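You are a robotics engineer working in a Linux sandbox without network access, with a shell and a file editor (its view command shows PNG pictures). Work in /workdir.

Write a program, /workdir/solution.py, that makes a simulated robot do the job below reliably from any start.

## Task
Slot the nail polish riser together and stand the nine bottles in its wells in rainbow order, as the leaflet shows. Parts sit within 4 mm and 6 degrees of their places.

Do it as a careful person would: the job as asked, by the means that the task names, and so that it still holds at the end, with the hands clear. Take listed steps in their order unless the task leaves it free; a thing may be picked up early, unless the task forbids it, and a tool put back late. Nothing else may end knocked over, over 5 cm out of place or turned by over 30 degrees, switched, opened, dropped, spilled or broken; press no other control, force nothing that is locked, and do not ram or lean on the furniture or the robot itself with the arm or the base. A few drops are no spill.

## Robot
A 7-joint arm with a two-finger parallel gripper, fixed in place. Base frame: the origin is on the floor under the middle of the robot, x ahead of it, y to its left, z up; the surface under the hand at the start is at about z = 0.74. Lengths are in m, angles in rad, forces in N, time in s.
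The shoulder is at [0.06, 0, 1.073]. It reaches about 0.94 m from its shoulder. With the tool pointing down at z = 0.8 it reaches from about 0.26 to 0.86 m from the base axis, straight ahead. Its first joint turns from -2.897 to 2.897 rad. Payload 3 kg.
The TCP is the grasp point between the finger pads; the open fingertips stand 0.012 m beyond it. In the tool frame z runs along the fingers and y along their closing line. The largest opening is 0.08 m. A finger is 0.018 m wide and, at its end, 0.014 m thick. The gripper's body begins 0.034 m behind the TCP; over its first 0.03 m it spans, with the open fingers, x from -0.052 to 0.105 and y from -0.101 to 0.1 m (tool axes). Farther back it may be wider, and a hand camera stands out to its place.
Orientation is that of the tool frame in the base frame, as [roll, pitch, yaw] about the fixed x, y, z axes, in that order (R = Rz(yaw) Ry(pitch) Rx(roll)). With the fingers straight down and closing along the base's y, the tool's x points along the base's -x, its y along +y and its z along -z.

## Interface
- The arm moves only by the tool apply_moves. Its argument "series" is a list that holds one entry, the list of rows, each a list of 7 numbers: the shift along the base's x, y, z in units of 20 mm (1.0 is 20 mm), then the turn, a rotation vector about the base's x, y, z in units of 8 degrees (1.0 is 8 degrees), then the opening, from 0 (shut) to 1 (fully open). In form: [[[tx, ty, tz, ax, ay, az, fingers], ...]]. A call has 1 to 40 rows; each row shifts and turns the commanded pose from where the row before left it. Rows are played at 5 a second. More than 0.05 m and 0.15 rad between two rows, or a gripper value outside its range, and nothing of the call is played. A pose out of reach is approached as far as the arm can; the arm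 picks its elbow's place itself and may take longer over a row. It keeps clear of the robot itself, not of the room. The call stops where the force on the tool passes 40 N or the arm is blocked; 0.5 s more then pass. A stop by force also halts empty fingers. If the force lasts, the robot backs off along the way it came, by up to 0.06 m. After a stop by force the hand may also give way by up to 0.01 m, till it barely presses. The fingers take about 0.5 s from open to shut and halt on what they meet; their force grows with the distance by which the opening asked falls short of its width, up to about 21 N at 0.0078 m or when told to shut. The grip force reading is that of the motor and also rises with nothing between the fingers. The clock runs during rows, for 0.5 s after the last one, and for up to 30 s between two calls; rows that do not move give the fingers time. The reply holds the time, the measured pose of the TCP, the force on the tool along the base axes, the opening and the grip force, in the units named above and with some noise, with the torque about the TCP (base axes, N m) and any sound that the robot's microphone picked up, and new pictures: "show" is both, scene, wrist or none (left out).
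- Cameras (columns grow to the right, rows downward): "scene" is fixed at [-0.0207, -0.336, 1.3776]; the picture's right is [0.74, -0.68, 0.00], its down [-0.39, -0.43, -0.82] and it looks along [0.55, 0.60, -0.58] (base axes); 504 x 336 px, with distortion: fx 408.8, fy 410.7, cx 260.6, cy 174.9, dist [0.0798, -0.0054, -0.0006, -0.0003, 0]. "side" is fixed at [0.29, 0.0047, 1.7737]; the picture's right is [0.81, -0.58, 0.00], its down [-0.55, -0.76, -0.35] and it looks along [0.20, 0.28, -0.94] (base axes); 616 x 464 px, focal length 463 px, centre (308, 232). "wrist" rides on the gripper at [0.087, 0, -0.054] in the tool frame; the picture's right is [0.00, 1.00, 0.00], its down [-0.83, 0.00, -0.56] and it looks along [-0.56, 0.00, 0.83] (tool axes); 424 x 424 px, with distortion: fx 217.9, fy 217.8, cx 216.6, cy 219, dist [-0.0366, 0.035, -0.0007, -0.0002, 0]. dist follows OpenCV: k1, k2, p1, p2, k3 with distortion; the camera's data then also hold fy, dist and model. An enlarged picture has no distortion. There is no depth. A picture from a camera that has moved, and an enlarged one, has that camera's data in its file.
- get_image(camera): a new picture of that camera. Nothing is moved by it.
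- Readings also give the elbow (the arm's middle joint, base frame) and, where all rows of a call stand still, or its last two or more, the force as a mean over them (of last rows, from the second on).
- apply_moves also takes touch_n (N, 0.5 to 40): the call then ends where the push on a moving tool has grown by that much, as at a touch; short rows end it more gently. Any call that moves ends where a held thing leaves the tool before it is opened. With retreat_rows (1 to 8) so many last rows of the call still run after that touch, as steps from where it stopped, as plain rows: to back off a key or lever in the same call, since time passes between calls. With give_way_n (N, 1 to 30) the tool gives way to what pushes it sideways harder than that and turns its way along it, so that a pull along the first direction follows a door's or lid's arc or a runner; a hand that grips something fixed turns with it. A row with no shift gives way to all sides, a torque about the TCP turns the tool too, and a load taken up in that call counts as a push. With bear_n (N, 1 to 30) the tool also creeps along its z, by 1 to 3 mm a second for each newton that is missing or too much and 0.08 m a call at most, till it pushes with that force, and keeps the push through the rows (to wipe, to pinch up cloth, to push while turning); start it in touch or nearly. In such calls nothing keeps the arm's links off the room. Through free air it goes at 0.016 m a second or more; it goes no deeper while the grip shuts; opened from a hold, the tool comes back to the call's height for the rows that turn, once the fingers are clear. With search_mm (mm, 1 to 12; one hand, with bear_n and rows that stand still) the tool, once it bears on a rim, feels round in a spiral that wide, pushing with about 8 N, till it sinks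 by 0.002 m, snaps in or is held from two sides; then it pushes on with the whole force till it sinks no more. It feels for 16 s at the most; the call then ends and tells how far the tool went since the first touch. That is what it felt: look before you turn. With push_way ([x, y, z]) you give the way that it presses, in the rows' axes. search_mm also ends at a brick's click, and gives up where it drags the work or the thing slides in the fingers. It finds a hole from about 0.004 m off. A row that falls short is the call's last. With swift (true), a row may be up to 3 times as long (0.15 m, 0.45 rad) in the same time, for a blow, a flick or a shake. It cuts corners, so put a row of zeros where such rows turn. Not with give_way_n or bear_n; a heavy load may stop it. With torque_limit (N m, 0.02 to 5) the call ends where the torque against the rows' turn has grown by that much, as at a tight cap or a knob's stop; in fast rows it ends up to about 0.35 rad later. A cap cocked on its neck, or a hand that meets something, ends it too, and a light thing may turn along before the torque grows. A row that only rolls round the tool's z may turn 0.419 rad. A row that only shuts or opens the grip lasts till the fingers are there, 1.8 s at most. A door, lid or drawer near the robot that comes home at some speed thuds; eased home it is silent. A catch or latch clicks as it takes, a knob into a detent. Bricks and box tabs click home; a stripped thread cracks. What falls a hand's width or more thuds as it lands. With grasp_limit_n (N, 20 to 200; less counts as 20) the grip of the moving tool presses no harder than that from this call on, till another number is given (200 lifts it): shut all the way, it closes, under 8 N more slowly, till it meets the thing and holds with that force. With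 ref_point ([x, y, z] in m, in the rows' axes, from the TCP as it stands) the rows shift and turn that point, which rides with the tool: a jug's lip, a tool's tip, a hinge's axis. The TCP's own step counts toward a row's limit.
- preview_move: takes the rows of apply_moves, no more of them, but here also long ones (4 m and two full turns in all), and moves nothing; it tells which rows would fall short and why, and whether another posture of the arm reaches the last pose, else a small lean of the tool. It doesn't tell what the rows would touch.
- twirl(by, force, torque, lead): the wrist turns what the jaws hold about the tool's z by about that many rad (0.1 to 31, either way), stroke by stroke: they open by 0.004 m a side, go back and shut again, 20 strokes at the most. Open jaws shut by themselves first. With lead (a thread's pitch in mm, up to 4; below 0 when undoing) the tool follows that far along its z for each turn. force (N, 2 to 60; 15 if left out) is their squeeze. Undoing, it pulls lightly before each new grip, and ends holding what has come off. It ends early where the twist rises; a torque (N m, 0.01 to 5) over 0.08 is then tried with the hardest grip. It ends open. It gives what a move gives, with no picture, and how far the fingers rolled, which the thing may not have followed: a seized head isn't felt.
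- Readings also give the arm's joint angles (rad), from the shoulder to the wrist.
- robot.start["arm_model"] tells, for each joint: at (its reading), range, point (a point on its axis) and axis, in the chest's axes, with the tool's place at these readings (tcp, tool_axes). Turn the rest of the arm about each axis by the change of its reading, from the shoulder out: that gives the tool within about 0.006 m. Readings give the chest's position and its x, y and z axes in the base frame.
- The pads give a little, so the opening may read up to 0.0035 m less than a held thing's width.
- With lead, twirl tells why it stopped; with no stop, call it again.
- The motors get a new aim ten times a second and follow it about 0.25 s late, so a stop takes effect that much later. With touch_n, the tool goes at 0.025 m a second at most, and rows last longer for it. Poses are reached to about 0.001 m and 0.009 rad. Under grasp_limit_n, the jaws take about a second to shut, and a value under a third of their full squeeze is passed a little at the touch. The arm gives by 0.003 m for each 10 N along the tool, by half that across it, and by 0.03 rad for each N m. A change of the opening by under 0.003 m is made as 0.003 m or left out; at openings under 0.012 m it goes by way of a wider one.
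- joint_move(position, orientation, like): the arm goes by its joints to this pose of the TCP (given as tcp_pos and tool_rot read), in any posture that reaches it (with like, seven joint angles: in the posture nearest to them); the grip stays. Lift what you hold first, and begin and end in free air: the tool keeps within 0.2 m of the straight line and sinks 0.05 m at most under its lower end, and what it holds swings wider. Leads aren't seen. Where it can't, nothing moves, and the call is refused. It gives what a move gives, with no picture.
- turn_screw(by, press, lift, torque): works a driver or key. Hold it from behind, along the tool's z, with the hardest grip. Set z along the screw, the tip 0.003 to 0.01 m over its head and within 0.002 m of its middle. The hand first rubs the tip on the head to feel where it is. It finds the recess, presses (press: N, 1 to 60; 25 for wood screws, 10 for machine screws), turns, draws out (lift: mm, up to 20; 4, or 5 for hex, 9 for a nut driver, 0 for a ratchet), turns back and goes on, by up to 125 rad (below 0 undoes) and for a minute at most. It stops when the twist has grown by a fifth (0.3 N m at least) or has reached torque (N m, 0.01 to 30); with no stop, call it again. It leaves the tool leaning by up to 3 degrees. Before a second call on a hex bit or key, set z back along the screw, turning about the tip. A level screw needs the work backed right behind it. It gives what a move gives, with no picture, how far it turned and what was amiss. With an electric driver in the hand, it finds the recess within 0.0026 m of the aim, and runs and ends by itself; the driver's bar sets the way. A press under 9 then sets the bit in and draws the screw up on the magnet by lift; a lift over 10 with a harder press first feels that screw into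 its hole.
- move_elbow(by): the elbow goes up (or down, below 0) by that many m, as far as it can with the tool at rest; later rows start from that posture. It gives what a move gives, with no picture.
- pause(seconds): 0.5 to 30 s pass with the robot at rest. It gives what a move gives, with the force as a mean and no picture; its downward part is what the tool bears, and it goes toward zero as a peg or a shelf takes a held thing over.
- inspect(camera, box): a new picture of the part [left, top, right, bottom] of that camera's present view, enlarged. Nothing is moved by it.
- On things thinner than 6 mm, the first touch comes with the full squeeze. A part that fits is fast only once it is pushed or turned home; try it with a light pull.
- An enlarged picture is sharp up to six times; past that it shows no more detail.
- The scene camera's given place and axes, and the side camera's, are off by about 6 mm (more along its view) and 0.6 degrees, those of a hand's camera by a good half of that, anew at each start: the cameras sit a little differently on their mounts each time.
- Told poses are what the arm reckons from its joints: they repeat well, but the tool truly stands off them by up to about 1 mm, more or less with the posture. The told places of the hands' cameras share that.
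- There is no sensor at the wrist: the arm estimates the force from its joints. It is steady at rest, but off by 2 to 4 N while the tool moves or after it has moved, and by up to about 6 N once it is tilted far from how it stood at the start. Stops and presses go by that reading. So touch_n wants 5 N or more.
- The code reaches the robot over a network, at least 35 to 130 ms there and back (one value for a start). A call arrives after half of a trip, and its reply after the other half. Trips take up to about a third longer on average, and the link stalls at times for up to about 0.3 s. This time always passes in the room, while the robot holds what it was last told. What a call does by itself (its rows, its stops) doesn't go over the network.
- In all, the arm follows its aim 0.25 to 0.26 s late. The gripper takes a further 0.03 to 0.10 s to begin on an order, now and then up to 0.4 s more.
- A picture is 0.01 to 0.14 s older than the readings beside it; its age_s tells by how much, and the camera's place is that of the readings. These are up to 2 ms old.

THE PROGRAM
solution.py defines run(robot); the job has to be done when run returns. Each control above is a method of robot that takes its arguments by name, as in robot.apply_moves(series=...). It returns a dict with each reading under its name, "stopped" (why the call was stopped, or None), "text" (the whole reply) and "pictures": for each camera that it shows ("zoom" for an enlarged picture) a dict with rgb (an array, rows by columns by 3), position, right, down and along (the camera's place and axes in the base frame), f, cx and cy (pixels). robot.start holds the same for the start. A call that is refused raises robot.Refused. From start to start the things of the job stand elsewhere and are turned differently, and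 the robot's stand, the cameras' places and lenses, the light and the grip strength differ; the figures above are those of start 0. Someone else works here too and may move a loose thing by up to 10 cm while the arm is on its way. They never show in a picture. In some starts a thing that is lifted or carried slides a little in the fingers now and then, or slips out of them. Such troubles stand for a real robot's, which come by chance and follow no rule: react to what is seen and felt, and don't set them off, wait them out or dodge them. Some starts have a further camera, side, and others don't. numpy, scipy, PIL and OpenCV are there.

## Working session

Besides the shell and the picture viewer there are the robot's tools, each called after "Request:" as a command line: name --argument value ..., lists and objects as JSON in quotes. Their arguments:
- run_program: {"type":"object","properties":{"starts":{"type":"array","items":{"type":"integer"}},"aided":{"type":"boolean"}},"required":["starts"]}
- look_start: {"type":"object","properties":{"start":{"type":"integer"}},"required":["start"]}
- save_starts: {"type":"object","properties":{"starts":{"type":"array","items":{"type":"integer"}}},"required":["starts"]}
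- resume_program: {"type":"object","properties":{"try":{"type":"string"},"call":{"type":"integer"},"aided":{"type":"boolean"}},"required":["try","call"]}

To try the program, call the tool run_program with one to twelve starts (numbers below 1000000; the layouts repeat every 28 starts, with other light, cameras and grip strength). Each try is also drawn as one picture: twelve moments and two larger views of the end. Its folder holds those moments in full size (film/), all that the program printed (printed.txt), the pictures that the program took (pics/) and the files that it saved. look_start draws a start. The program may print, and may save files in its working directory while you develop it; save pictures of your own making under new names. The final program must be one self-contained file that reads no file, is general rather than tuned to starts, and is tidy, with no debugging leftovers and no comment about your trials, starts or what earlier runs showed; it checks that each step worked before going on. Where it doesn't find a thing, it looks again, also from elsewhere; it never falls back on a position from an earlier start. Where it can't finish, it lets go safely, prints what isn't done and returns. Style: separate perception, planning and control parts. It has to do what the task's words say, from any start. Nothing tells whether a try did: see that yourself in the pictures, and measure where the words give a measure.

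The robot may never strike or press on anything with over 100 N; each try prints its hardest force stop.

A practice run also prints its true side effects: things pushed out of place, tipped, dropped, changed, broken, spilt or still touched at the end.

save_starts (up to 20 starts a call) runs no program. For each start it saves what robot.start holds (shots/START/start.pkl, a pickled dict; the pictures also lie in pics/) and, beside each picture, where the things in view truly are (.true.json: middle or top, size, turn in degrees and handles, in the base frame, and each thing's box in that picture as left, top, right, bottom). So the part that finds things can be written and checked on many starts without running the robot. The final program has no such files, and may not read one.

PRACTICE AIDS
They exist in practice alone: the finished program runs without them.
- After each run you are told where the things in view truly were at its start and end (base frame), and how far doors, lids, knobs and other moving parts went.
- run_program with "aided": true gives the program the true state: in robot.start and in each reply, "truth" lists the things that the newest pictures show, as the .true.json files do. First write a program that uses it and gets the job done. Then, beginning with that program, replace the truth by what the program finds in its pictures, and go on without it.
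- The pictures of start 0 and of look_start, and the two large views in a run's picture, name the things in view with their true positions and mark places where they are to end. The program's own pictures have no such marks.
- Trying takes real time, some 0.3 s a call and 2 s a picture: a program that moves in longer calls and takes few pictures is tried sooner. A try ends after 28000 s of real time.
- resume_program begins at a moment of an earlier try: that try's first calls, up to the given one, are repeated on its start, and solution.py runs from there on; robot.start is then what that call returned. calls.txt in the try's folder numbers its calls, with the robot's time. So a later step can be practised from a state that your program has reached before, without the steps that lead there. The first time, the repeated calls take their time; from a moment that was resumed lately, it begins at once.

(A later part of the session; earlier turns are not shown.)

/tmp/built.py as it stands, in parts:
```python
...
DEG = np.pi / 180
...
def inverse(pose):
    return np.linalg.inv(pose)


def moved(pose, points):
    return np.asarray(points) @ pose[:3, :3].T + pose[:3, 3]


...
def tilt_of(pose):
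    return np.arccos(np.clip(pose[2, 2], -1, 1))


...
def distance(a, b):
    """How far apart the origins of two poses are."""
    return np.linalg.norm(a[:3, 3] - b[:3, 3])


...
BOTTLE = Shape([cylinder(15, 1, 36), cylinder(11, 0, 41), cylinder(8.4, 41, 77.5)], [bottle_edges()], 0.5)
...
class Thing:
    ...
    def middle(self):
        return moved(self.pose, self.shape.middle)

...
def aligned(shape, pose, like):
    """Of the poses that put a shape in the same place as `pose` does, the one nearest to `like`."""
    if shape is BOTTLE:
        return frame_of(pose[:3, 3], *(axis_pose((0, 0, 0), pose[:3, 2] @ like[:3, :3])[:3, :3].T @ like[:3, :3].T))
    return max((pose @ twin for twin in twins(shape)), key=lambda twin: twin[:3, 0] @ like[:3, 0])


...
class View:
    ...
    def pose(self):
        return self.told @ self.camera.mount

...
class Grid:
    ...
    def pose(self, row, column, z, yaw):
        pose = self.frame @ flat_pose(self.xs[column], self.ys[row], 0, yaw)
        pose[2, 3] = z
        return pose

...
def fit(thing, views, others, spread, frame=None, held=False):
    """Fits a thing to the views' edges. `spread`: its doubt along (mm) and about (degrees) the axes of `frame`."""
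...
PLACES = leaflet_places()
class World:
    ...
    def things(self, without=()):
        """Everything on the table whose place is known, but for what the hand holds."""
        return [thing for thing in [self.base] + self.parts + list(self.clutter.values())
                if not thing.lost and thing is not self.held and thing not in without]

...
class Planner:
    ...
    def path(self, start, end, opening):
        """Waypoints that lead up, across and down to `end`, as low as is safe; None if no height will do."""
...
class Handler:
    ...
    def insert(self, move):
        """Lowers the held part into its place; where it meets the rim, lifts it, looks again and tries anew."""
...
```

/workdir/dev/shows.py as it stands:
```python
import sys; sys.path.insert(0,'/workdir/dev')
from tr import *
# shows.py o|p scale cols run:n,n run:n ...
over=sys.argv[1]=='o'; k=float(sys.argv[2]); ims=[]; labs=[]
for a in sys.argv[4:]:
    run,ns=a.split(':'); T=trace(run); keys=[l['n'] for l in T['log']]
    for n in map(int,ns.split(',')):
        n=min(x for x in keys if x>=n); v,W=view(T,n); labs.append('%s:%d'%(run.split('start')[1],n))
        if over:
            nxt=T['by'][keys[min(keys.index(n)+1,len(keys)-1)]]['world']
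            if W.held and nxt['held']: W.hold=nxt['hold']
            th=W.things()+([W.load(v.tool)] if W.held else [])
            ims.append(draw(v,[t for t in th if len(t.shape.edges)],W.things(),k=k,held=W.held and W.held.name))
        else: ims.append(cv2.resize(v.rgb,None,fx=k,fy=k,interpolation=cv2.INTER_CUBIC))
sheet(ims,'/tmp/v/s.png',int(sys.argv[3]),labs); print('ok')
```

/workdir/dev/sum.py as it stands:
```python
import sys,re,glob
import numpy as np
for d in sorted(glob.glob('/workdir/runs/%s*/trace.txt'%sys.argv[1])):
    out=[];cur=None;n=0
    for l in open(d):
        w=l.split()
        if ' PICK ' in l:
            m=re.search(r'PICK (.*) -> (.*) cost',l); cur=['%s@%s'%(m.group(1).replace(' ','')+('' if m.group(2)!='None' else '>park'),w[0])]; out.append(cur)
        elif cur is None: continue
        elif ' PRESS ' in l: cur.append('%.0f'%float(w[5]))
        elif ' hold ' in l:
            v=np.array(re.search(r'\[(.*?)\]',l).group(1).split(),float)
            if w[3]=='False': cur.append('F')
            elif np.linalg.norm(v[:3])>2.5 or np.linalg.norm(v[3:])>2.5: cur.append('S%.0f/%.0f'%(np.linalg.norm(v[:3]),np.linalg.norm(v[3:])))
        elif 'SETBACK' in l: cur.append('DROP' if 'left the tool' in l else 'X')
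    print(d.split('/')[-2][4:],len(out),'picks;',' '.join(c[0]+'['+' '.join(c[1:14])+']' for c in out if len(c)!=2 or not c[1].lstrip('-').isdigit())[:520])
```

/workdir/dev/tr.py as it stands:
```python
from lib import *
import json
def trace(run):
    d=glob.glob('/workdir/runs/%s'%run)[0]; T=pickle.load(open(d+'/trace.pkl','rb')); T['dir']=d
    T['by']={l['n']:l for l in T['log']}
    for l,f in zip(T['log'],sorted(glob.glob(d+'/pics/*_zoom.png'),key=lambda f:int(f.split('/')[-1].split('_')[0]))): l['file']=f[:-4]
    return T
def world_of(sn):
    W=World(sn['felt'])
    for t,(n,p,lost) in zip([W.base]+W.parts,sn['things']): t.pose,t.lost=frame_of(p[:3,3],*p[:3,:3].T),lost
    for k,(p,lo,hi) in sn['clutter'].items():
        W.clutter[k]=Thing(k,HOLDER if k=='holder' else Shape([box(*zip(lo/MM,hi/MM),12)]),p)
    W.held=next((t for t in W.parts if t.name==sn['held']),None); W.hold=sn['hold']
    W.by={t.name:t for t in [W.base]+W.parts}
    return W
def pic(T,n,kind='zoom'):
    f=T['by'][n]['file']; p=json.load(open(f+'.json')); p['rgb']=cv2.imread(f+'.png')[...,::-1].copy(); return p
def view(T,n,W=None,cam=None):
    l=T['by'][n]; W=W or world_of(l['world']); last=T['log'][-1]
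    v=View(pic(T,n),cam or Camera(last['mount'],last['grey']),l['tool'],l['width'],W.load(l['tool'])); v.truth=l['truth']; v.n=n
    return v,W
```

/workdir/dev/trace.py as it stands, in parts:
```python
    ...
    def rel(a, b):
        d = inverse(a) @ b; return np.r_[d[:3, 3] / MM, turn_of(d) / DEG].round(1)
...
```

View /tmp/v/s.png

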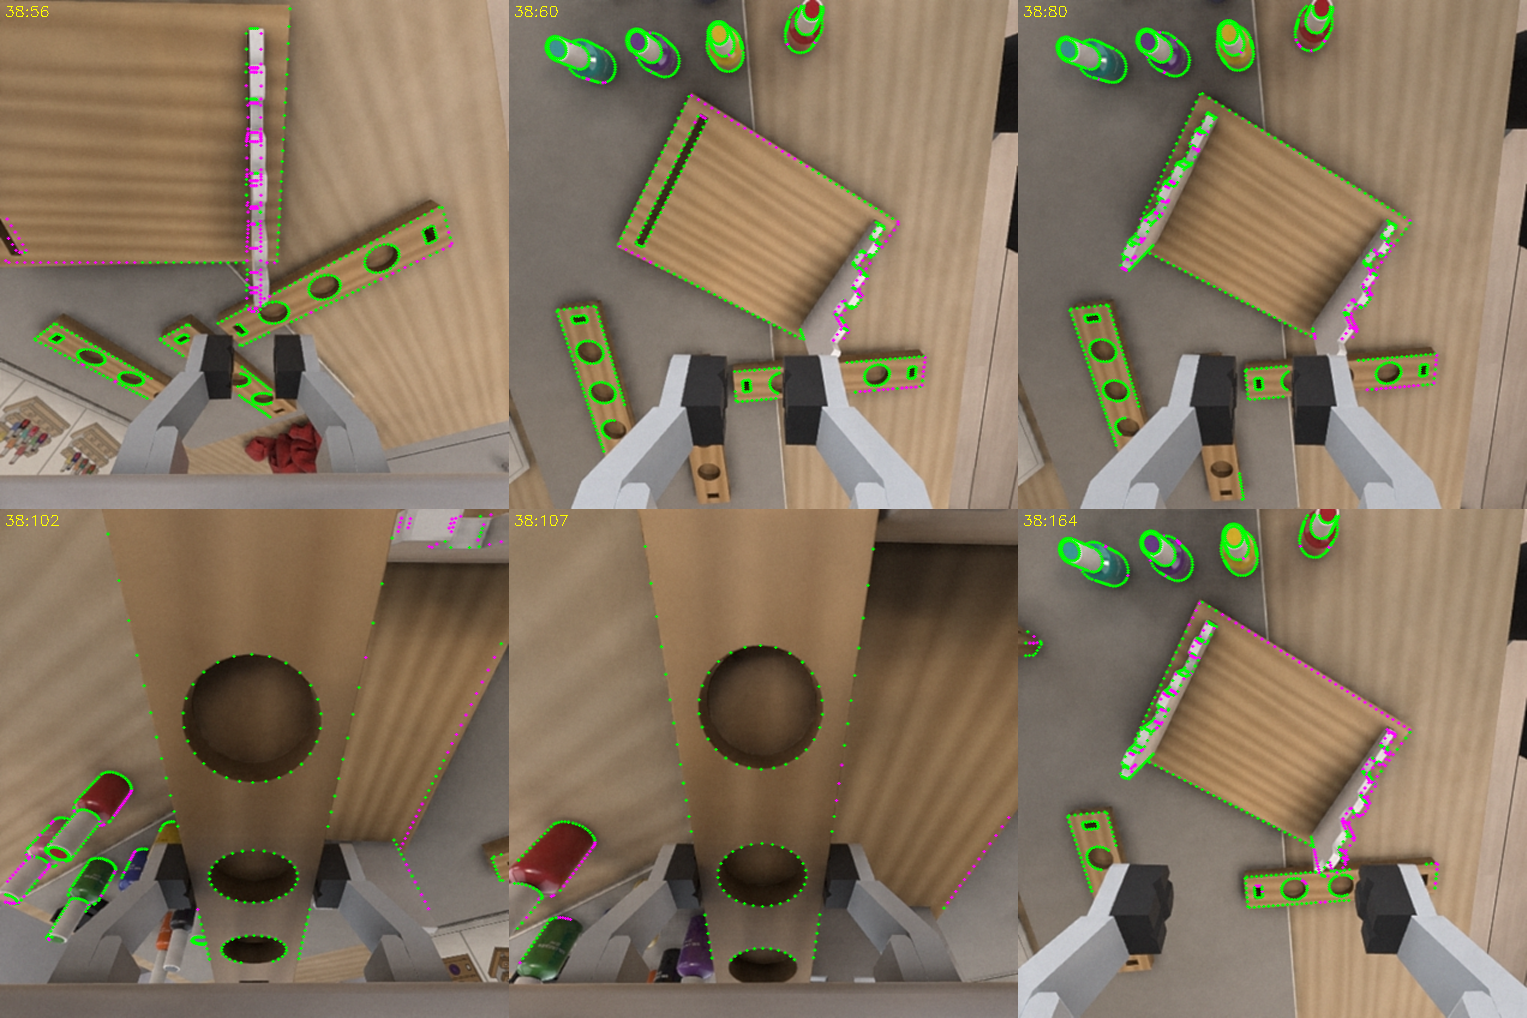

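```bash
cd /workdir && cat > /tmp/t40.py <<'E'
import sys; sys.path.insert(0,'/workdir/dev')
from tr import *
for run,pairs in (('020_start38',((38,40),(58,60),(78,80),(162,164))),('020_start55',((38,40),(63,65),(123,125))),('020_start52',((40,42),(148,150)))):
    T=trace(run)
    for ns in pairs:
        W=world_of(T['by'][ns[-1]]['world']); vs=[view(T,n,W)[0] for n in ns]
        print(run,ns)
        mem=[W.base]+[p for p in W.parts if distance(p.pose,W.base.pose)<.16 and p.middle[2]>.78 and np.abs(moved(inverse(W.base.pose),p.middle)[:2]/(.12,.08)).max()<1]
        for p in mem:
            for sp in ((1,1,1,1,1,1),(2,2,2,2,3,1),(3,3,3,3,3,3)):
                t=time.time(); r=fit(p,vs,W.things(),sp); 
                print('   %-8s'%p.name,sp,'m %.2f n %d'%(r.match,r.count),rel(p.pose,r.pose).round(1),'in base',rel(W.base.pose,r.pose).round(1),'tilt %.1f'%(tilt_of(r.pose)/DEG),'%.1fs'%(time.time()-t))
            p.pose=r.pose
E
python /tmp/t40.py
```

```text
020_start38 (38, 40)
   base     (1, 1, 1, 1, 1, 1) m 0.95 n 316 [ 0.  -0.7  0.2  1.7 -2.2 -0.1] in base [ 0.  -0.7  0.2  1.7 -2.2 -0.1] tilt 2.7 0.4s
   base     (2, 2, 2, 2, 3, 1) m 0.95 n 316 [ 0.  -0.7  0.1  1.8 -2.4 -0.1] in base [ 0.  -0.7  0.1  1.8 -2.4 -0.1] tilt 3.0 0.3s
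   base     (3, 3, 3, 3, 3, 3) m 0.95 n 316 [ 0.  -0.7  0.1  1.8 -2.4 -0.1] in base [ 0.  -0.7  0.1  1.8 -2.4 -0.1] tilt 3.0 0.2s
   panel 2  (1, 1, 1, 1, 1, 1) m 0.74 n 370 [-0.2 -1.  -2.6 -0.9  0.4  0.2] in base [-105.7    0.6    8.8    1.3    0.8    0.3] tilt 3.5 0.1s
   panel 2  (2, 2, 2, 2, 3, 1) m 0.77 n 372 [-0.3 -1.4 -4.5 -1.7 -0.   0.1] in base [-105.8    0.3    6.9    0.5    0.4    0.2] tilt 3.1 0.2s
   panel 2  (3, 3, 3, 3, 3, 3) m 0.78 n 371 [-0.3 -1.5 -5.  -1.9 -0.1  0.1] in base [-105.8    0.2    6.4    0.3    0.2    0.2] tilt 3.0 0.2s
020_start38 (58, 60)
   base     (1, 1, 1, 1, 1, 1) m 0.95 n 316 [ 0.  -0.7  0.4  1.6 -1.9 -0.3] in base [ 0.  -0.7  0.4  1.6 -1.9 -0.3] tilt 2.7 0.3s
   base     (2, 2, 2, 2, 3, 1) m 0.96 n 316 [ 0.  -0.7  0.3  1.8 -2.1 -0.4] in base [ 0.  -0.7  0.3  1.8 -2.1 -0.4] tilt 2.9 0.2s
   base     (3, 3, 3, 3, 3, 3) m 0.96 n 316 [ 0.  -0.7  0.3  1.8 -2.1 -0.4] in base [ 0.  -0.7  0.3  1.8 -2.1 -0.4] tilt 2.9 0.2s
   panel 2  (1, 1, 1, 1, 1, 1) m 0.75 n 368 [-0.3 -0.6 -2.2 -0.8  0.2  0.2] in base [-105.5    0.8    8.3    1.2    0.6    0.2] tilt 3.4 0.2s
   panel 2  (2, 2, 2, 2, 3, 1) m 0.77 n 372 [-0.3 -0.9 -3.8 -1.5 -0.1  0.1] in base [-105.6    0.5    6.7    0.5    0.2    0.1] tilt 3.1 0.2s
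   panel 2  (3, 3, 3, 3, 3, 3) m 0.77 n 371 [-0.3 -1.  -4.2 -1.7 -0.3  0.1] in base [-105.6    0.4    6.2    0.3    0.1    0. ] tilt 3.1 0.3s
020_start38 (78, 80)
   base     (1, 1, 1, 1, 1, 1) m 0.95 n 182 [-0.3 -0.1 -0.3  0.7 -0.   0. ] in base [-0.3 -0.1 -0.3  0.7 -0.   0. ] tilt 0.1 0.3s
   base     (2, 2, 2, 2, 3, 1) m 0.95 n 182 [-0.3 -0.1 -0.5  0.8 -0.   0. ] in base [-0.3 -0.1 -0.5  0.8 -0.   0. ] tilt 0.1 0.1s
   base     (3, 3, 3, 3, 3, 3) m 0.95 n 182 [-0.3 -0.1 -0.5  0.9 -0.   0. ] in base [-0.3 -0.1 -0.5  0.9 -0.   0. ] tilt 0.1 0.1s
   panel 1  (1, 1, 1, 1, 1, 1) m 0.72 n 369 [-0.7 -0.2 -1.8 -0.4  0.3 -0.2] in base [105.3   0.4   7.6   0.7  -0.4  -0.3] tilt 0.9 0.2s
   panel 1  (2, 2, 2, 2, 3, 1) m 0.73 n 369 [-0.7 -0.5 -3.  -1.   0.6 -0.1] in base [105.2   0.2   6.4   0.1  -0.1  -0.2] tilt 0.3 0.2s
   panel 1  (3, 3, 3, 3, 3, 3) m 0.73 n 369 [-0.7 -0.6 -3.4 -1.2  0.7 -0.1] in base [105.2   0.1   6.   -0.   -0.   -0.2] tilt 0.1 0.3s
   panel 2  (1, 1, 1, 1, 1, 1) m 0.78 n 368 [ 0.8 -0.1  0.3 -1.4  1.1 -0.1] in base [-105.     0.5    6.2    0.2    0.1    0.2] tilt 0.3 0.2s
   panel 2  (2, 2, 2, 2, 3, 1) m 0.78 n 368 [ 0.7 -0.2  0.3 -1.5  1.3  0. ] in base [-105.1    0.4    6.2    0.1    0.2    0.2] tilt 0.2 0.2s
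   panel 2  (3, 3, 3, 3, 3, 3) m 0.78 n 368 [ 0.8 -0.3  0.3 -1.6  1.2  0. ] in base [-105.1    0.4    6.2    0.     0.2    0.2] tilt 0.1 0.2s
020_start38 (162, 164)
   base     (1, 1, 1, 1, 1, 1) m 0.94 n 192 [ 0.5 -1.6  1.2  1.  -0.3  0.4] in base [ 0.5 -1.6  1.2  1.  -0.3  0.4] tilt 0.1 0.3s
   base     (2, 2, 2, 2, 3, 1) m 0.93 n 196 [ 0.5 -1.7  1.4  1.  -0.2  0.4] in base [ 0.5 -1.7  1.4  1.  -0.2  0.4] tilt 0.1 0.2s
   base     (3, 3, 3, 3, 3, 3) m 0.93 n 198 [ 0.5 -1.7  1.5  1.  -0.2  0.4] in base [ 0.5 -1.7  1.5  1.  -0.2  0.4] tilt 0.2 0.2s
   panel 1  (1, 1, 1, 1, 1, 1) m 0.73 n 424 [ 0.5 -0.9  0.2 -0.7  0.2  0.3] in base [105.1   0.8   6.5   0.1  -0.3  -0.2] tilt 0.3 0.2s
   panel 1  (2, 2, 2, 2, 3, 1) m 0.73 n 423 [ 0.4 -1.   0.1 -0.8  0.3  0.4] in base [105.    0.7   6.5  -0.   -0.2  -0.2] tilt 0.2 0.2s
   panel 1  (3, 3, 3, 3, 3, 3) m 0.73 n 423 [ 0.4 -1.1  0.1 -0.9  0.3  0.4] in base [105.    0.7   6.5  -0.1  -0.2  -0.1] tilt 0.1 0.2s
   panel 2  (1, 1, 1, 1, 1, 1) m 0.76 n 423 [ 0.4 -2.   1.  -1.1  4.8  0.3] in base [-105.2    0.6    5.4   -0.3    4.6   -0.1] tilt 4.7 0.2s
   panel 2  (2, 2, 2, 2, 3, 1) m 0.79 n 425 [-0.  -2.1  2.  -0.9  5.6  0.5] in base [-105.7    0.6    6.4   -0.1    5.4    0.2] tilt 5.5 0.2s
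   panel 2  (3, 3, 3, 3, 3, 3) m 0.79 n 425 [-0.  -2.1  2.2 -0.8  5.7  0.6] in base [-105.7    0.5    6.6   -0.     5.5    0.2] tilt 5.6 0.3s
020_start55 (38, 40)
   base     (1, 1, 1, 1, 1, 1) m 0.94 n 311 [-0.3  0.2  0.   0.5 -3.3 -0. ] in base [-0.3  0.2  0.   0.5 -3.3 -0. ] tilt 3.1 0.3s
   base     (2, 2, 2, 2, 3, 1) m 0.94 n 311 [-0.3  0.2 -0.1  0.5 -3.6 -0.1] in base [-0.3  0.2 -0.1  0.5 -3.6 -0.1] tilt 3.5 0.2s
   base     (3, 3, 3, 3, 3, 3) m 0.94 n 311 [-0.3  0.2 -0.1  0.5 -3.6 -0.1] in base [-0.3  0.2 -0.1  0.5 -3.6 -0.1] tilt 3.5 0.2s
   panel 1  (1, 1, 1, 1, 1, 1) m 0.73 n 380 [-0.5 -0.  -0.5 -0.1 -0.   0.1] in base [-104.9    0.1    6.1   -0.1   -5.1    0.3] tilt 8.6 0.1s
   panel 1  (2, 2, 2, 2, 3, 1) m 0.72 n 381 [-0.6 -0.1 -0.8 -0.3 -0.1  0.1] in base [-104.9    0.1    5.8   -0.3   -5.3    0.3] tilt 8.7 0.2s
   panel 1  (3, 3, 3, 3, 3, 3) m 0.72 n 381 [-0.6 -0.1 -0.9 -0.3 -0.2  0.1] in base [-104.9    0.1    5.7   -0.3   -5.3    0.3] tilt 8.7 0.3s
020_start55 (63, 65)
   base     (1, 1, 1, 1, 1, 1) m 0.94 n 311 [-0.2  0.4 -0.   0.2 -0.1 -0.1] in base [-0.2  0.4 -0.   0.2 -0.1 -0.1] tilt 3.4 0.3s
   base     (2, 2, 2, 2, 3, 1) m 0.94 n 311 [-0.2  0.4 -0.   0.2 -0.2 -0.1] in base [-0.2  0.4 -0.   0.2 -0.2 -0.1] tilt 3.5 0.2s
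   base     (3, 3, 3, 3, 3, 3) m 0.94 n 311 [-0.2  0.4 -0.   0.2 -0.2 -0.1] in base [-0.2  0.4 -0.   0.2 -0.2 -0.1] tilt 3.5 0.2s
   panel 1  (1, 1, 1, 1, 1, 1) m 0.73 n 380 [-0.6  0.  -0.1 -0.3  0.1  0.2] in base [-105.     0.3    6.3   -0.2   -5.     0.3] tilt 8.5 0.2s
   panel 1  (2, 2, 2, 2, 3, 1) m 0.72 n 380 [-0.6  0.  -0.2 -0.4  0.1  0.3] in base [-105.     0.2    6.1   -0.3   -5.1    0.3] tilt 8.5 0.2s
   panel 1  (3, 3, 3, 3, 3, 3) m 0.72 n 380 [-0.6  0.  -0.2 -0.4  0.1  0.3] in base [-105.1    0.2    6.1   -0.3   -5.1    0.3] tilt 8.5 0.2s
020_start55 (123, 125)
   base     (1, 1, 1, 1, 1, 1) m 0.93 n 190 [-0.1 -0.3  0.1  0.1 -0.1 -0.1] in base [-0.1 -0.3  0.1  0.1 -0.1 -0.1] tilt 3.7 0.3s
   base     (2, 2, 2, 2, 3, 1) m 0.93 n 190 [-0.1 -0.3  0.1  0.2 -0.2 -0.1] in base [-0.1 -0.3  0.1  0.2 -0.2 -0.1] tilt 3.7 0.1s
   base     (3, 3, 3, 3, 3, 3) m 0.93 n 190 [-0.1 -0.3  0.1  0.2 -0.2 -0.1] in base [-0.1 -0.3  0.1  0.2 -0.2 -0.1] tilt 3.7 0.1s
   panel 1  (1, 1, 1, 1, 1, 1) m 0.67 n 382 [-0.9 -0.1  1.   0.5 -3.3  0.6] in base [-105.9    0.5    7.2    0.4   -3.3    0.7] tilt 7.1 0.2s
   panel 1  (2, 2, 2, 2, 3, 1) m 0.69 n 382 [ 0.1 -0.5  0.4 -0.1 -4.7  0.3] in base [-105.     0.1    6.7   -0.2   -4.7    0.4] tilt 8.4 0.2s
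   panel 1  (3, 3, 3, 3, 3, 3) m 0.69 n 382 [ 0.  -0.4  0.4 -0.1 -4.7  0.3] in base [-105.     0.1    6.6   -0.2   -4.7    0.4] tilt 8.4 0.2s
   panel 2  (1, 1, 1, 1, 1, 1) m 0.73 n 385 [ 0.1 -0.1 -0.7 -0.1 -0.1 -0. ] in base [105.7   0.8   5.6  -0.1  -5.1   0.1] tilt 8.8 0.2s
   panel 2  (2, 2, 2, 2, 3, 1) m 0.73 n 385 [ 0.1 -0.1 -0.9 -0.2 -0.1 -0. ] in base [105.7   0.8   5.3  -0.1  -5.1   0.1] tilt 8.8 0.2s
   panel 2  (3, 3, 3, 3, 3, 3) m 0.73 n 385 [ 0.1 -0.1 -1.  -0.2 -0.1 -0. ] in base [105.7   0.8   5.2  -0.2  -5.1   0.1] tilt 8.8 0.2s
020_start52 (40, 42)
   base     (1, 1, 1, 1, 1, 1) m 0.97 n 318 [-0.5 -0.4  0.5  0.2  3.1 -0.1] in base [-0.5 -0.4  0.5  0.2  3.1 -0.1] tilt 0.2 0.3s
   base     (2, 2, 2, 2, 3, 1) m 0.97 n 318 [-0.5 -0.4  0.5  0.1  3.3 -0.1] in base [-0.5 -0.4  0.5  0.1  3.3 -0.1] tilt 0.4 0.2s
   base     (3, 3, 3, 3, 3, 3) m 0.97 n 318 [-0.5 -0.4  0.5  0.1  3.3 -0.1] in base [-0.5 -0.4  0.5  0.1  3.3 -0.1] tilt 0.4 0.3s
   panel 2  (1, 1, 1, 1, 1, 1) m 0.74 n 365 [-0.6 -0.8 -0.4 -0.7  0.1 -0.1] in base [105.2   0.6   8.2   0.6  -0.8  -0.2] tilt 0.6 0.2s
   panel 2  (2, 2, 2, 2, 3, 1) m 0.74 n 365 [-0.7 -1.  -0.8 -1.   0.2 -0.1] in base [105.1   0.4   7.8   0.3  -0.6  -0.2] tilt 0.3 0.2s
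   panel 2  (3, 3, 3, 3, 3, 3) m 0.74 n 365 [-0.7 -1.  -0.9 -1.1  0.2 -0.1] in base [105.1   0.4   7.7   0.3  -0.6  -0.2] tilt 0.3 0.2s
020_start52 (148, 150)
   base     (1, 1, 1, 1, 1, 1) m 0.90 n 67 [ 0.6 -0.7 -0.6  1.   1.2 -0.2] in base [ 0.6 -0.7 -0.6  1.   1.2 -0.2] tilt 3.8 0.2s
   base     (2, 2, 2, 2, 3, 1) m 0.89 n 67 [ 0.7 -0.9 -0.4  0.9  1.1 -0.1] in base [ 0.7 -0.9 -0.4  0.9  1.1 -0.1] tilt 3.9 0.1s
   base     (3, 3, 3, 3, 3, 3) m 0.96 n 65 [ 0.8 -0.5 -0.5  1.3  1.7  0.1] in base [ 0.8 -0.5 -0.5  1.3  1.7  0.1] tilt 3.3 0.1s
   panel 1  (1, 1, 1, 1, 1, 1) m 0.00 n 0 [ 0. -0.  0. -0. -0.  0.] in base [-106.8    1.5    2.7   -0.    -2.7   -0.3] tilt 6.0 0.0s
   panel 1  (2, 2, 2, 2, 3, 1) m 0.00 n 0 [ 0. -0.  0. -0. -0.  0.] in base [-106.8    1.5    2.7   -0.    -2.7   -0.3] tilt 6.0 0.0s
   panel 1  (3, 3, 3, 3, 3, 3) m 0.00 n 0 [ 0. -0.  0. -0. -0.  0.] in base [-106.8    1.5    2.7   -0.    -2.7   -0.3] tilt 6.0 0.0s
   panel 2  (1, 1, 1, 1, 1, 1) m 0.95 n 42 [-0.   0.4 -0.2  0.2 -0.1  0.1] in base [105.3   1.4   5.9   0.    0.1  -0.2] tilt 3.2 0.0s
   panel 2  (2, 2, 2, 2, 3, 1) m 0.95 n 34 [ 0.2  0.6 -0.3  0.3 -0.3  0.1] in base [105.5   1.6   5.8   0.   -0.2  -0.2] tilt 3.5 0.1s
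   panel 2  (3, 3, 3, 3, 3, 3) m 0.97 n 20 [-0.2 -0.4 -0.3 -0.6 -0.1  0.4] in base [105.2   0.6   5.7  -0.9  -0.    0.2] tilt 3.4 0.1s
   shelf 1  (1, 1, 1, 1, 1, 1) m 0.97 n 33 [-0.2 -0.2  0.4 -0.4  0.3 -0.1] in base [  -0.1    1.2   59.4    0.3   -1.1 -180. ] tilt 3.6 0.0s
   shelf 1  (2, 2, 2, 2, 3, 1) m 0.98 n 33 [-0.2 -0.4  0.7 -0.8  0.2 -0.2] in base [ -0.1   1.4  59.7  -0.2   0.4 179.9] tilt 3.4 0.1s
   shelf 1  (3, 3, 3, 3, 3, 3) m 0.99 n 33 [-0.2 -0.5  1.  -1.   0.2 -0.4] in base [ -0.1   1.6  60.   -0.1   0.1 179.7] tilt 3.4 0.0s
   shelf 2  (1, 1, 1, 1, 1, 1) m 0.00 n 0 [ 0.  0.  0.  0. -0.  0.] in base [-0.9 51.1 88.8 -1.3 -0.2  0.1] tilt 3.7 0.0s
   shelf 2  (2, 2, 2, 2, 3, 1) m 0.00 n 0 [ 0.  0.  0.  0. -0.  0.] in base [-0.9 51.1 88.8 -1.3 -0.2  0.1] tilt 3.7 0.0s
   shelf 2  (3, 3, 3, 3, 3, 3) m 0.00 n 0 [ 0.  0.  0.  0. -0.  0.] in base [-0.9 51.1 88.8 -1.3 -0.2  0.1] tilt 3.7 0.0s
   shelf 3  (1, 1, 1, 1, 1, 1) m 0.98 n 143 [ 0.3 -0.2  0.8 -0.3  0.4  0. ] in base [   0.1  -49.4   29.9   -0.    -1.2 -179.6] tilt 3.4 0.1s
   shelf 3  (2, 2, 2, 2, 3, 1) m 0.98 n 143 [ 0.4 -0.1  1.1 -0.4  0.3  0.1] in base [   0.1  -49.6   30.1   -0.1   -1.1 -179.5] tilt 3.3 0.2s
   shelf 3  (3, 3, 3, 3, 3, 3) m 0.98 n 143 [ 0.4  0.1  1.2 -0.4  0.2  0.2] in base [   0.1  -49.8   30.3   -0.3   -1.1 -179.4] tilt 3.2 0.3s
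```

```bash
cd /workdir && cat > /tmp/t41.py <<'E'
import sys; sys.path.insert(0,'/workdir/dev')
from tr import *
def report(run,ns):
    T=trace(run); keys=[l['n'] for l in T['log']]
    ns=ns or keys[-2:]
    W=world_of(T['by'][ns[-1]]['world']); vs=[view(T,n,W)[0] for n in ns]
    mem=[W.base]+[p for p in W.parts if p.shape is not BOTTLE and distance(p.pose,W.base.pose)<.16 and p.middle[2]>.77 and np.abs(moved(inverse(W.base.pose),p.middle)[:2]/(.12,.08)).max()<1]
    out=[]
    for p in mem:
        r=fit(p,vs,W.things(),(3,3,3,3,3,3)); p.pose=r.pose
        if p is W.base: out.append('base m%.2f n%d tilt %.1f'%(r.match,r.count,tilt_of(r.pose)/DEG)); continue
        pl=min((q for q in PLACES if q.shape is p.shape),key=lambda q:distance(W.base.pose@q.pose,p.pose))
        nom=W.base.pose@pl.pose
        out.append('%s m%.2f n%d %s'%(pl.name[:3],r.match,r.count,rel(nom,aligned(p.shape,p.pose,nom)).round(1)))
    print(run,ns,'\n    '+'\n    '.join(out))
for run in ('020_start38','020_start55','020_start47','018_start24','018_start3','018_start10','020_start28'): report(run,None)
T=trace('020_start52'); print([(l['n'],l['who']) for l in T['log'] if 200<l['n']<262])
for ns in ([203],[219],[235],[260]): report('020_start52',ns)
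E
python /tmp/t41.py
```

```text
020_start38 [396, 398] 
    base m0.93 n82 tilt 0.0
    rig m0.85 n93 [-0.9 -0.6  1.8 -0.2  0.3 -0.1]
    lef m0.75 n54 [ 0.2  1.1 -0.4  0.9 -0.3 -0.4]
    bot m0.80 n206 [ 0.8  0.1  0.7  2.   0.4 -0.1]
    top m0.91 n127 [ 0.5 -0.3 -0.1 -0.4  0.5  0.3]
    mid m0.76 n155 [ 0.5  0.3  0.1  0.4 -0.  -0.2]
020_start55 [385, 387] 
    base m0.85 n87 tilt 3.1
    lef m0.60 n49 [ 2.2  1.6 -2.6  4.8 -4.9  1.1]
    rig m0.73 n86 [-0.2 -0.9  2.4 -1.9 -0.6 -0.9]
    mid m0.73 n183 [-1.1  0.6  1.3  0.1  0.6  0.4]
    bot m0.77 n204 [-0.7  0.9  2.4  2.7  0.2  0.2]
    top m0.85 n149 [-2.   0.4  1.9  0.4 -0.9 -0.2]
020_start47 [268, 270] 
    base m0.88 n81 tilt 1.4
    rig m0.79 n113 [-0.3  0.   4.2 -0.2 -1.2 -0.7]
    lef m0.79 n70 [ 0.2 -1.9 -1.7 -2.3 -1.8  0.1]
    mid m0.79 n156 [-1.1  0.1 -0.1  0.5 -1.2  0.4]
    top m0.84 n142 [-1.5  0.7  0.5  1.  -0.6  0.5]
    bot m0.78 n182 [-0.   0.7  0.7  3.1 -0.6 -0.1]
018_start24 [433, 435] 
    base m0.95 n81 tilt 3.6
    rig m0.83 n48 [-0.5  4.   0.4  2.3  1.   1.3]
    lef m0.89 n71 [ 0.7  0.2  1.5 -0.5  0.2 -0.3]
    bot m0.76 n214 [ 0.5  0.8  2.2  1.3 -0.5  0.2]
    mid m0.84 n155 [ 0.9  0.9 -0.7 -0.5  0.6  0. ]
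    top m0.87 n132 [-0.6  0.8 -0.7 -1.3  0.3  0.2]
018_start3 [246, 248] 
    base m0.95 n83 tilt 0.5
    lef m0.86 n67 [ 0.7 -1.  -0.7 -0.2 -0.6  0.3]
    rig m0.85 n110 [-1.7 -0.1  2.7 -0.4  0.9  0.4]
    top m0.93 n130 [-1.2  0.2  0.   0.4 -1.1  0.2]
    mid m0.86 n155 [ 0.   0.1  0.2 -0.3 -0.4  0.4]
    bot m0.85 n187 [ 0.4  0.4  0.4  2.2 -0.6  0.2]
018_start10 [114, 117] 
    base m0.84 n143 tilt 3.0
    lef m0.82 n20 [ 3.3  2.2 79.6 -0.   0.  -0.7]
    rig m0.16 n45 [  7.1  40.9  52.2 -41.4  -7.8  -8.1]
020_start28 [247, 249] 
    base m0.91 n82 tilt 0.3
    lef m0.76 n53 [ 0.2 -0.9 -1.  -0.6 -0.2  0.8]
    rig m0.69 n135 [-0.7 -1.3  1.9 -1.6  0.5 -0.6]
    bot m0.84 n181 [ 0.9 -0.4  0.5  2.  -0.3  0.2]
    top m0.91 n125 [ 0.3 -0.9  0.4 -0.3 -0.3 -0. ]
    mid m0.83 n155 [ 0.7 -0.  -0.3  0.1  0.  -0. ]
[(203, 'release'), (205, 'pick'), (207, 'pick'), (211, 'carry'), (213, 'insert'), (216, 'press'), (219, 'release'), (221, 'pick'), (223, 'pick'), (227, 'carry'), (229, 'insert'), (232, 'press'), (235, 'release'), (237, 'pick'), (239, 'pick'), (244, 'carry'), (246, 'insert'), (249, 'press'), (251, 'insert'), (254, 'carry'), (256, 'set_down'), (260, 'release')]
020_start52 [203] 
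    base m1.00 n34 tilt 5.1
    lef m0.00 n0 [-0.8  1.5 -0.7  1.2 -1.1 -0.3]
    rig m1.00 n9 [ 1.4  1.1 -3.3  0.8  1.8 -0.2]
    mid m0.96 n146 [ 2.5  0.4 -1.2  1.4  1.7 -0. ]
    top m0.88 n70 [ 3.8 -0.8 -1.8  0.9  1.1  0.2]
    bot m0.93 n136 [ 2.1  0.4 -2.4  1.   1.7  0.3]
020_start52 [219] 
    base m0.99 n28 tilt 5.0
    lef m0.00 n0 [-0.7  1.1 -0.8  1.3 -1.1 -0.5]
    rig m0.89 n43 [ 1.9  0.9 -3.9  1.5  1.9  1.4]
    mid m0.98 n106 [ 2.2  0.  -1.5  1.4  1.5 -0. ]
    top m0.87 n52 [ 4.4 -1.5 -1.2  1.3  1.4 -0.1]
    bot m0.93 n122 [ 1.8  0.1 -2.6  0.9  1.8  0.1]
020_start52 [235] 
    base m0.99 n28 tilt 4.9
    lef m0.00 n0 [-0.7  1.6 -0.8  1.3 -1.2 -0.6]
    rig m0.88 n46 [ 1.1  0.4 -3.1  0.6  1.5 -2. ]
    mid m0.98 n107 [ 2.1 -0.  -1.6  1.1  1.5 -0.2]
    top m0.87 n52 [ 4.4 -1.7 -1.6  1.3  1.4 -0.2]
    bot m0.94 n123 [ 1.9 -0.1 -2.7  0.6  1.6  0.1]
020_start52 [260] 
    base m0.99 n34 tilt 3.6
    lef m0.00 n0 [-1.5  0.1 -3.5  1.5 -2.8 -0.2]
    rig m0.00 n0 [ 0.6  0.1  0.   1.3  0.1 -0.1]
    mid m0.00 n0 [ 0.5 -1.6 -1.   1.1 -0.1 -0. ]
    top m0.00 n0 [ 1.9 -2.6 -0.4  0.6 -0.1 -0.1]
    bot m0.00 n0 [ 0.8 -1.2 -2.3  1.   0.3  0.7]
```

```bash
cd /workdir && for f in runs/0{1[3-9],20}*/trace.txt; do awk -v f=$(basename $(dirname $f)) '/ PICK /{p=$4" "$5; pn=$1} / PUT /{ph=$1} /SETBACK.*left the tool/{print f, p, "pick@"pn, "drop@"$1, "t="$2, $0}' $f | cut -c1-120; done; echo; python dev/sum.py 020 | cut -c1-420
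```

```text
015_start1 shelf 1 pick@65 drop@71 t=168   71   168 SETBACK stopped in row 3: the held thing left the tool; the commande
015_start6 red -> pick@323 drop@330 t=538  330   538 SETBACK stopped in row 4: the held thing left the tool; the command
018_start0 teal -> pick@269 drop@275 t=459  275   459 SETBACK stopped in row 3: the held thing left the tool; the comman
018_start1 blue -> pick@151 drop@157 t=316  157   316 SETBACK stopped in row 3: the held thing left the tool; the comman
018_start18 orange -> pick@151 drop@157 t=288  157   288 SETBACK stopped in row 3: the held thing left the tool; the com
018_start18 pink -> pick@258 drop@264 t=487  264   487 SETBACK stopped in row 3: the held thing left the tool; the comma
018_start24 yellow -> pick@155 drop@162 t=339  162   339 SETBACK stopped in row 4: the held thing left the tool; the com
020_start38 shelf 1 pick@80 drop@87 t=191   87   191 SETBACK stopped in row 4: the held thing left the tool; the command
020_start38 black -> pick@324 drop@330 t=598  330   598 SETBACK stopped in row 3: the held thing left the tool; the comm
020_start38 purple -> pick@367 drop@373 t=684  373   684 SETBACK stopped in row 3: the held thing left the tool; the com
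020_start39 purple -> pick@214 drop@221 t=410  221   410 SETBACK stopped in row 6: the held thing left the tool; the com
020_start47 green -> pick@149 drop@156 t=334  156   334 SETBACK stopped in row 8: the held thing left the tool; the comm
020_start48 yellow -> pick@143 drop@150 t=284  150   284 SETBACK stopped in row 4: the held thing left the tool; the com
020_start48 yellow -> pick@157 drop@164 t=314  164   314 SETBACK stopped in row 3: the held thing left the tool; the com
020_start52 orange -> pick@139 drop@145 t=252  145   252 SETBACK stopped in row 3: the held thing left the tool; the com
020_start52 shelf 2 pick@381 drop@388 t=625  388   625 SETBACK stopped in row 4: the held thing left the tool; the comma

start28 14 picks; 
start32 16 picks; teal>park@132[] yellow>park@147[]
start34 16 picks; shelf1@52[X] shelf3@55[X] teal@176[9 1]
start38 20 picks; shelf1@80[DROP] shelf2@94[S1/6 33 S1/7 34 S0/4 17 18 16 S0/4 16 X S1/7 32] black@324[DROP] purple@367[DROP]
start39 15 picks; panel2@20[9 9 S1/4 9 8 -0] shelf3@101[S3/2 -0] purple@214[DROP]
start40 14 picks; shelf3@52[12 0] shelf1@86[18 S0/4 16 17 1]
start45 14 picks; shelf1@84[S5/0 1]
start47 15 picks; green@149[DROP] green@195[10 2]
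start48 16 picks; panel2@20[10 9 1] yellow@143[DROP] yellow@157[DROP]
start51 14 picks; 
start52 17 picks; panel2@20[5 S0/3 4] panel1@42[7 7 -3] shelf3@65[19 19 19 19 4 3] shelf1@103[S5/0 3 4] shelf2@121[S6/0 4 4] orange@139[DROP] red@166[12 2] yellow@235[9 X] shelf2@260[6 6] yellow@278[10 9 X] shelf2@307[6 7] yellow@325[10 10 10 10 10 10 9 10 -1] shelf2@381[DROP]
start55 20 picks; panel1@40[10 0] panel1@65[X] shelf2@141[9 1] red@256[S3/3 0] green@272[10 1] teal@309[12 12 2]
```

```bash
cd /workdir && awk '$1>=20 && $1<=58' runs/020_start39/trace.txt | cut -c1-150; echo;  awk '$1>=20 && $1<=48' runs/020_start48/trace.txt | cut -c1-150; echo; awk '$1>=86 && $1<=120' runs/020_start40/trace.txt | cut -c1-150; python dev/shows.py o 1.2 3 020_start39:30,33,38,43,48,53
```

```text
  20    52   riser True m 0.93 n 875 [-0.2 -0.1  0.3 -0.   0.  -0. ] 
  20    52 find -> missing []
  20    52 surveyed; mount [ 2.  -3.6  7.9  0.   0.1 -0.2] real 252s
  20    52 PICK panel 2 -> left panel cost 0.4 at [0.557 0.314 0.802] tilt 0 pick [45.  0.  0.] put [132.   0.   0.] open 16 real 277s
  22    78   measure panel 2 True m 0.80 n 187 [-0.2  0.5 -0.4  0.3 -0.  -0.1] 
  24    83   measure panel 2 True m 0.92 n 137 [-0.2 -0.3  0.3 -0.3  0.1  0.2] 
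  26    86 PUT panel 2 -> left panel
  28    91   hold True m 0.88 n 110 [-0.4 -0.1 -0.6  0.  -0.2 -0.1] 
  28    91   riser True m 0.99 n 59 [ 0.4 -0.8 -0.3 -0.1  0.2  0.1] 
  30    94   hold True m 0.88 n 110 [ 0. -0. -0. -0. -0.  0.] 
  30    94   riser True m 0.99 n 45 [ 0.1 -0.  -0.  -0.   0.  -0. ] 
  33    97   hold True m 0.89 n 108 [ 0.2  0.  -0.1  0.   1.3 -0. ] 
  33    97   PRESS 7 height 8.8 [-0.4 -1.8  6.6 -1.7 -0.1  0.2]
  35    98   hold True m 0.88 n 108 [-0. -0.  0. -0.  0.  0.] 
  35    98   riser True m 0.99 n 45 [ 0.2 -0.  -0.  -0.  -0.   0. ] 
  38   102   hold True m 0.89 n 103 [-0.  -0.   0.1 -0.   1.7  0. ] 
  38   102   PRESS 7 height 9.2 [-0.4 -2.1  7.  -1.7  0.1 -0.1]
  40   103   hold True m 0.84 n 103 [-0.  -0.   0.1 -0.   0.   0. ] 
  40   103   riser True m 0.99 n 44 [-0.  -0.2 -0.1 -0.   0.   0. ] 
  43   106   hold True m 0.81 n 103 [-0.3  0.   0.7 -0.   3.6 -0. ] 
  43   106   PRESS 7 height 9.2 [-0.6 -5.3  4.7 -3.4  0.4 -0.2]
  45   107   hold True m 0.45 n 130 [-0.1 -0.   0.2  0.   0.2 -0. ] 
  45   107   riser True m 1.00 n 44 [-0.1  0.   0.   0.   0.   0. ] 
  48   110   hold True m 0.45 n 130 [-0.   0.   0.  -0.1  0.2  0. ] 
  48   110   PRESS 7 height 8.4 [-0.5  1.   8.1  0.2  0.1 -0.1]
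  50   113   hold True m 0.50 n 121 [ 0.1  0.  -0.1 -0.  -0.1 -0.1] 
  50   113   PRESS 14 height -0.2 [-0.5  1.6 -0.7  0.4  0.1 -0.1]
  53   117   riser True m 0.99 n 50 [-0.3  0.3  0.1  0.  -0.  -0. ] 
  53   117   measure panel 2 True m 0.79 n 166 [-0.7  0.9 -0.2  0.1 -0.  -0.1] 
  53   117 PICK panel 1 -> right panel cost 1.1 at [0.591 0.28  0.801] tilt 1 pick [ 45. -15.  -1.] put [132. -15.   0.] open 24 real 505s
  55   121   measure panel 1 True m 0.88 n 147 [-1.2  0.3  0.3  0.1  0.4  0.1] 
  57   126   measure panel 1 True m 0.86 n 114 [-0.3 -0.2  0.3  0.1  0.4  0.4] 

  20    51   riser True m 0.97 n 852 [-0.1 -0.3  0.1  0.   0.1 -0. ] 
  20    51 find -> missing []
  20    51 surveyed; mount [-3.7 -1.1 -2.2 -0.4  0.1  0.2] real 210s
  20    51 PICK panel 2 -> left panel cost 0.4 at [0.522 0.35  0.802] tilt 0 pick [45.  0.  0.] put [116.   0.   0.] open 16 real 259s
  22    74   measure panel 2 True m 0.86 n 187 [ 0.2  0.2 -0.3  0.  -0.1 -0.1] 
  24    79   measure panel 2 True m 0.94 n 149 [ 0.1 -0.2  0.5  0.1 -0.1 -0. ] 
  26    82 PUT panel 2 -> left panel
  28    86   hold True m 0.90 n 115 [ 0.2 -0.3  0.4 -0.  -0.1 -0. ] 
  28    86   riser True m 0.91 n 101 [ 0.7  0.3 -0.5 -0.2 -0.   0. ] 
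  30    90   hold True m 0.90 n 114 [-0.  -0.2  0.   0.   0.   0.1] 
  30    90   riser True m 0.92 n 56 [-0.2 -0.1  0.  -0.   0.   0. ] 
  33    92   hold True m 0.90 n 114 [ 0.  -0.1 -0.   0.  -0.   0. ] 
  33    92   PRESS 7 height 9.5 [-0.   0.5  9.4 -0.  -0.2 -0.2]
  35    93   hold True m 0.90 n 114 [-0. -0.  0.  0.  0.  0.] 
  35    93   riser True m 0.99 n 48 [ 0.1  0.2  0.1  0.   0.  -0.1] 
  38    96   hold True m 0.89 n 114 [ 0. -0. -0.  0. -0.  0.] 
  38    96   PRESS 7 height 9.2 [-0.2  0.1  9.1  0.   0.2  0.3]
  40    97   hold True m 0.90 n 114 [-0.  0.  0.  0.  0.  0.] 
  40    97   riser True m 0.97 n 49 [-0. -0.  0. -0.  0. -0.] 
  43   101   hold True m 0.93 n 114 [-0.   0.  -0.   0.1 -0.  -0.1] 
  43   101   PRESS 7 height 0.7 [-0.7 -0.2  0.6  0.  -0.1  0.3]
  46   104   riser True m 0.98 n 98 [-0.2 -0.2  0.  -0.  -0.1  0.1] 
  46   104   measure panel 2 True m 0.87 n 181 [-0.5 -0.2  0.1  0.1 -0.2  0.2] 
  46   104 PICK panel 1 -> right panel cost 1.0 at [0.556 0.316 0.802] tilt 0 pick [ 45. -15.  -0.] put [117. -15.   0.] open 24 real 447s
  48   108   measure panel 1 True m 0.91 n 148 [-0.3  0.4 -0.4  0.1  0.3  0.1] 

  86   186   riser True m 0.78 n 322 [ 0.2  0.1 -0.2  0.1 -0.  -0. ] 
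  86   186   measure shelf 2 True m 0.96 n 169 [ 0.4 -0.5 -0.3  0.   0.   0. ] 
  86   186 PICK shelf 1 -> top shelf cost 3.0 at [0.174 0.838 0.755] tilt 0 pick [-46.  36.  -0.] put [135.  36.   0.] open 62 real 803s
  88   196   measure shelf 1 True m 0.96 n 210 [-1.2 -0.7  0.5  0.2 -0.2  0.3] 
  90   201   measure shelf 1 True m 0.97 n 143 [-0.1 -0.1  0.1  0.  -0.   0. ] 
  92   204 PUT shelf 1 -> top shelf
  95   214   hold True m 0.92 n 131 [-0.2 -0.3  0.1 -0.1 -0.4  0.1] 
  95   214   riser True m 0.88 n 206 [ 0.5 -0.6  0.3 -0.4 -0.  -0.1] 
  97   217   hold True m 0.95 n 131 [-0.  -0.1  0.  -0.   0.   0. ] 
  97   217   riser True m 0.88 n 193 [ 0.1  0.3  0.3  0.1 -0.  -0. ] 
 100   220   hold True m 0.96 n 131 [-0.1  0.  -0.   0.   0.7 -0.1] 
 100   220   PRESS 7 height 17.9 [-0.2 -1.1 15.9  0.2  0.9  0.3]
 102   221   hold True m 0.95 n 131 [-0. -0.  0. -0.  0. -0.] 
 102   221   riser True m 0.89 n 192 [ 0.1  0.2  0.3  0.1 -0.  -0. ] 
 105   224   hold True m 0.97 n 119 [ 0.3  0.   0.2  0.1 -3.8 -0.2] 
 105   224   PRESS 7 height 15.7 [ 0.5 -0.4  7.9  0.  -3.7 -0.1]
 107   225   hold True m 0.96 n 135 [ 0.2  0.  -0.1 -0.  -0.1 -0.1] 
 107   225   riser True m 0.90 n 195 [-0.1  0.4 -0.1  0.1  0.  -0. ] 
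 110   228   hold True m 0.96 n 135 [ 0.1 -0.  -0.  -0.1 -0.4 -0. ] 
 110   228   PRESS 7 height 17.0 [ 0.1 -3.  16.7 -0.3 -0.1  0.1]
 112   229   hold True m 0.95 n 135 [ 0.  0. -0. -0. -0. -0.] 
 112   229   riser True m 0.91 n 198 [ 0.  -0.1  0.2  0.  -0.   0. ] 
 115   233   hold True m 0.96 n 119 [-0.   0.   0.   0.  -0.3 -0. ] 
 115   233   PRESS 7 height 0.7 [ 0.2  0.2  0.3 -0.3 -0.1 -0.3]
 118   236   riser True m 0.88 n 258 [ 0.  -0.5  0.3  0.   0.  -0. ] 
 118   236   measure shelf 1 True m 0.93 n 167 [ 0.3  0.3  0.4 -0.   0.1 -0.3] 
 118   236 PICK orange -> orange cost 0.1 at [0.556 0.405 0.788] tilt 0 pick [36.  0.  0.] put [-30.  -0.  -1.] open 34 real 1039s
 120   242   measure orange True m 0.91 n 137 [-0.6 -0.5 -0.8  0.   0.   0. ] 
ok
```

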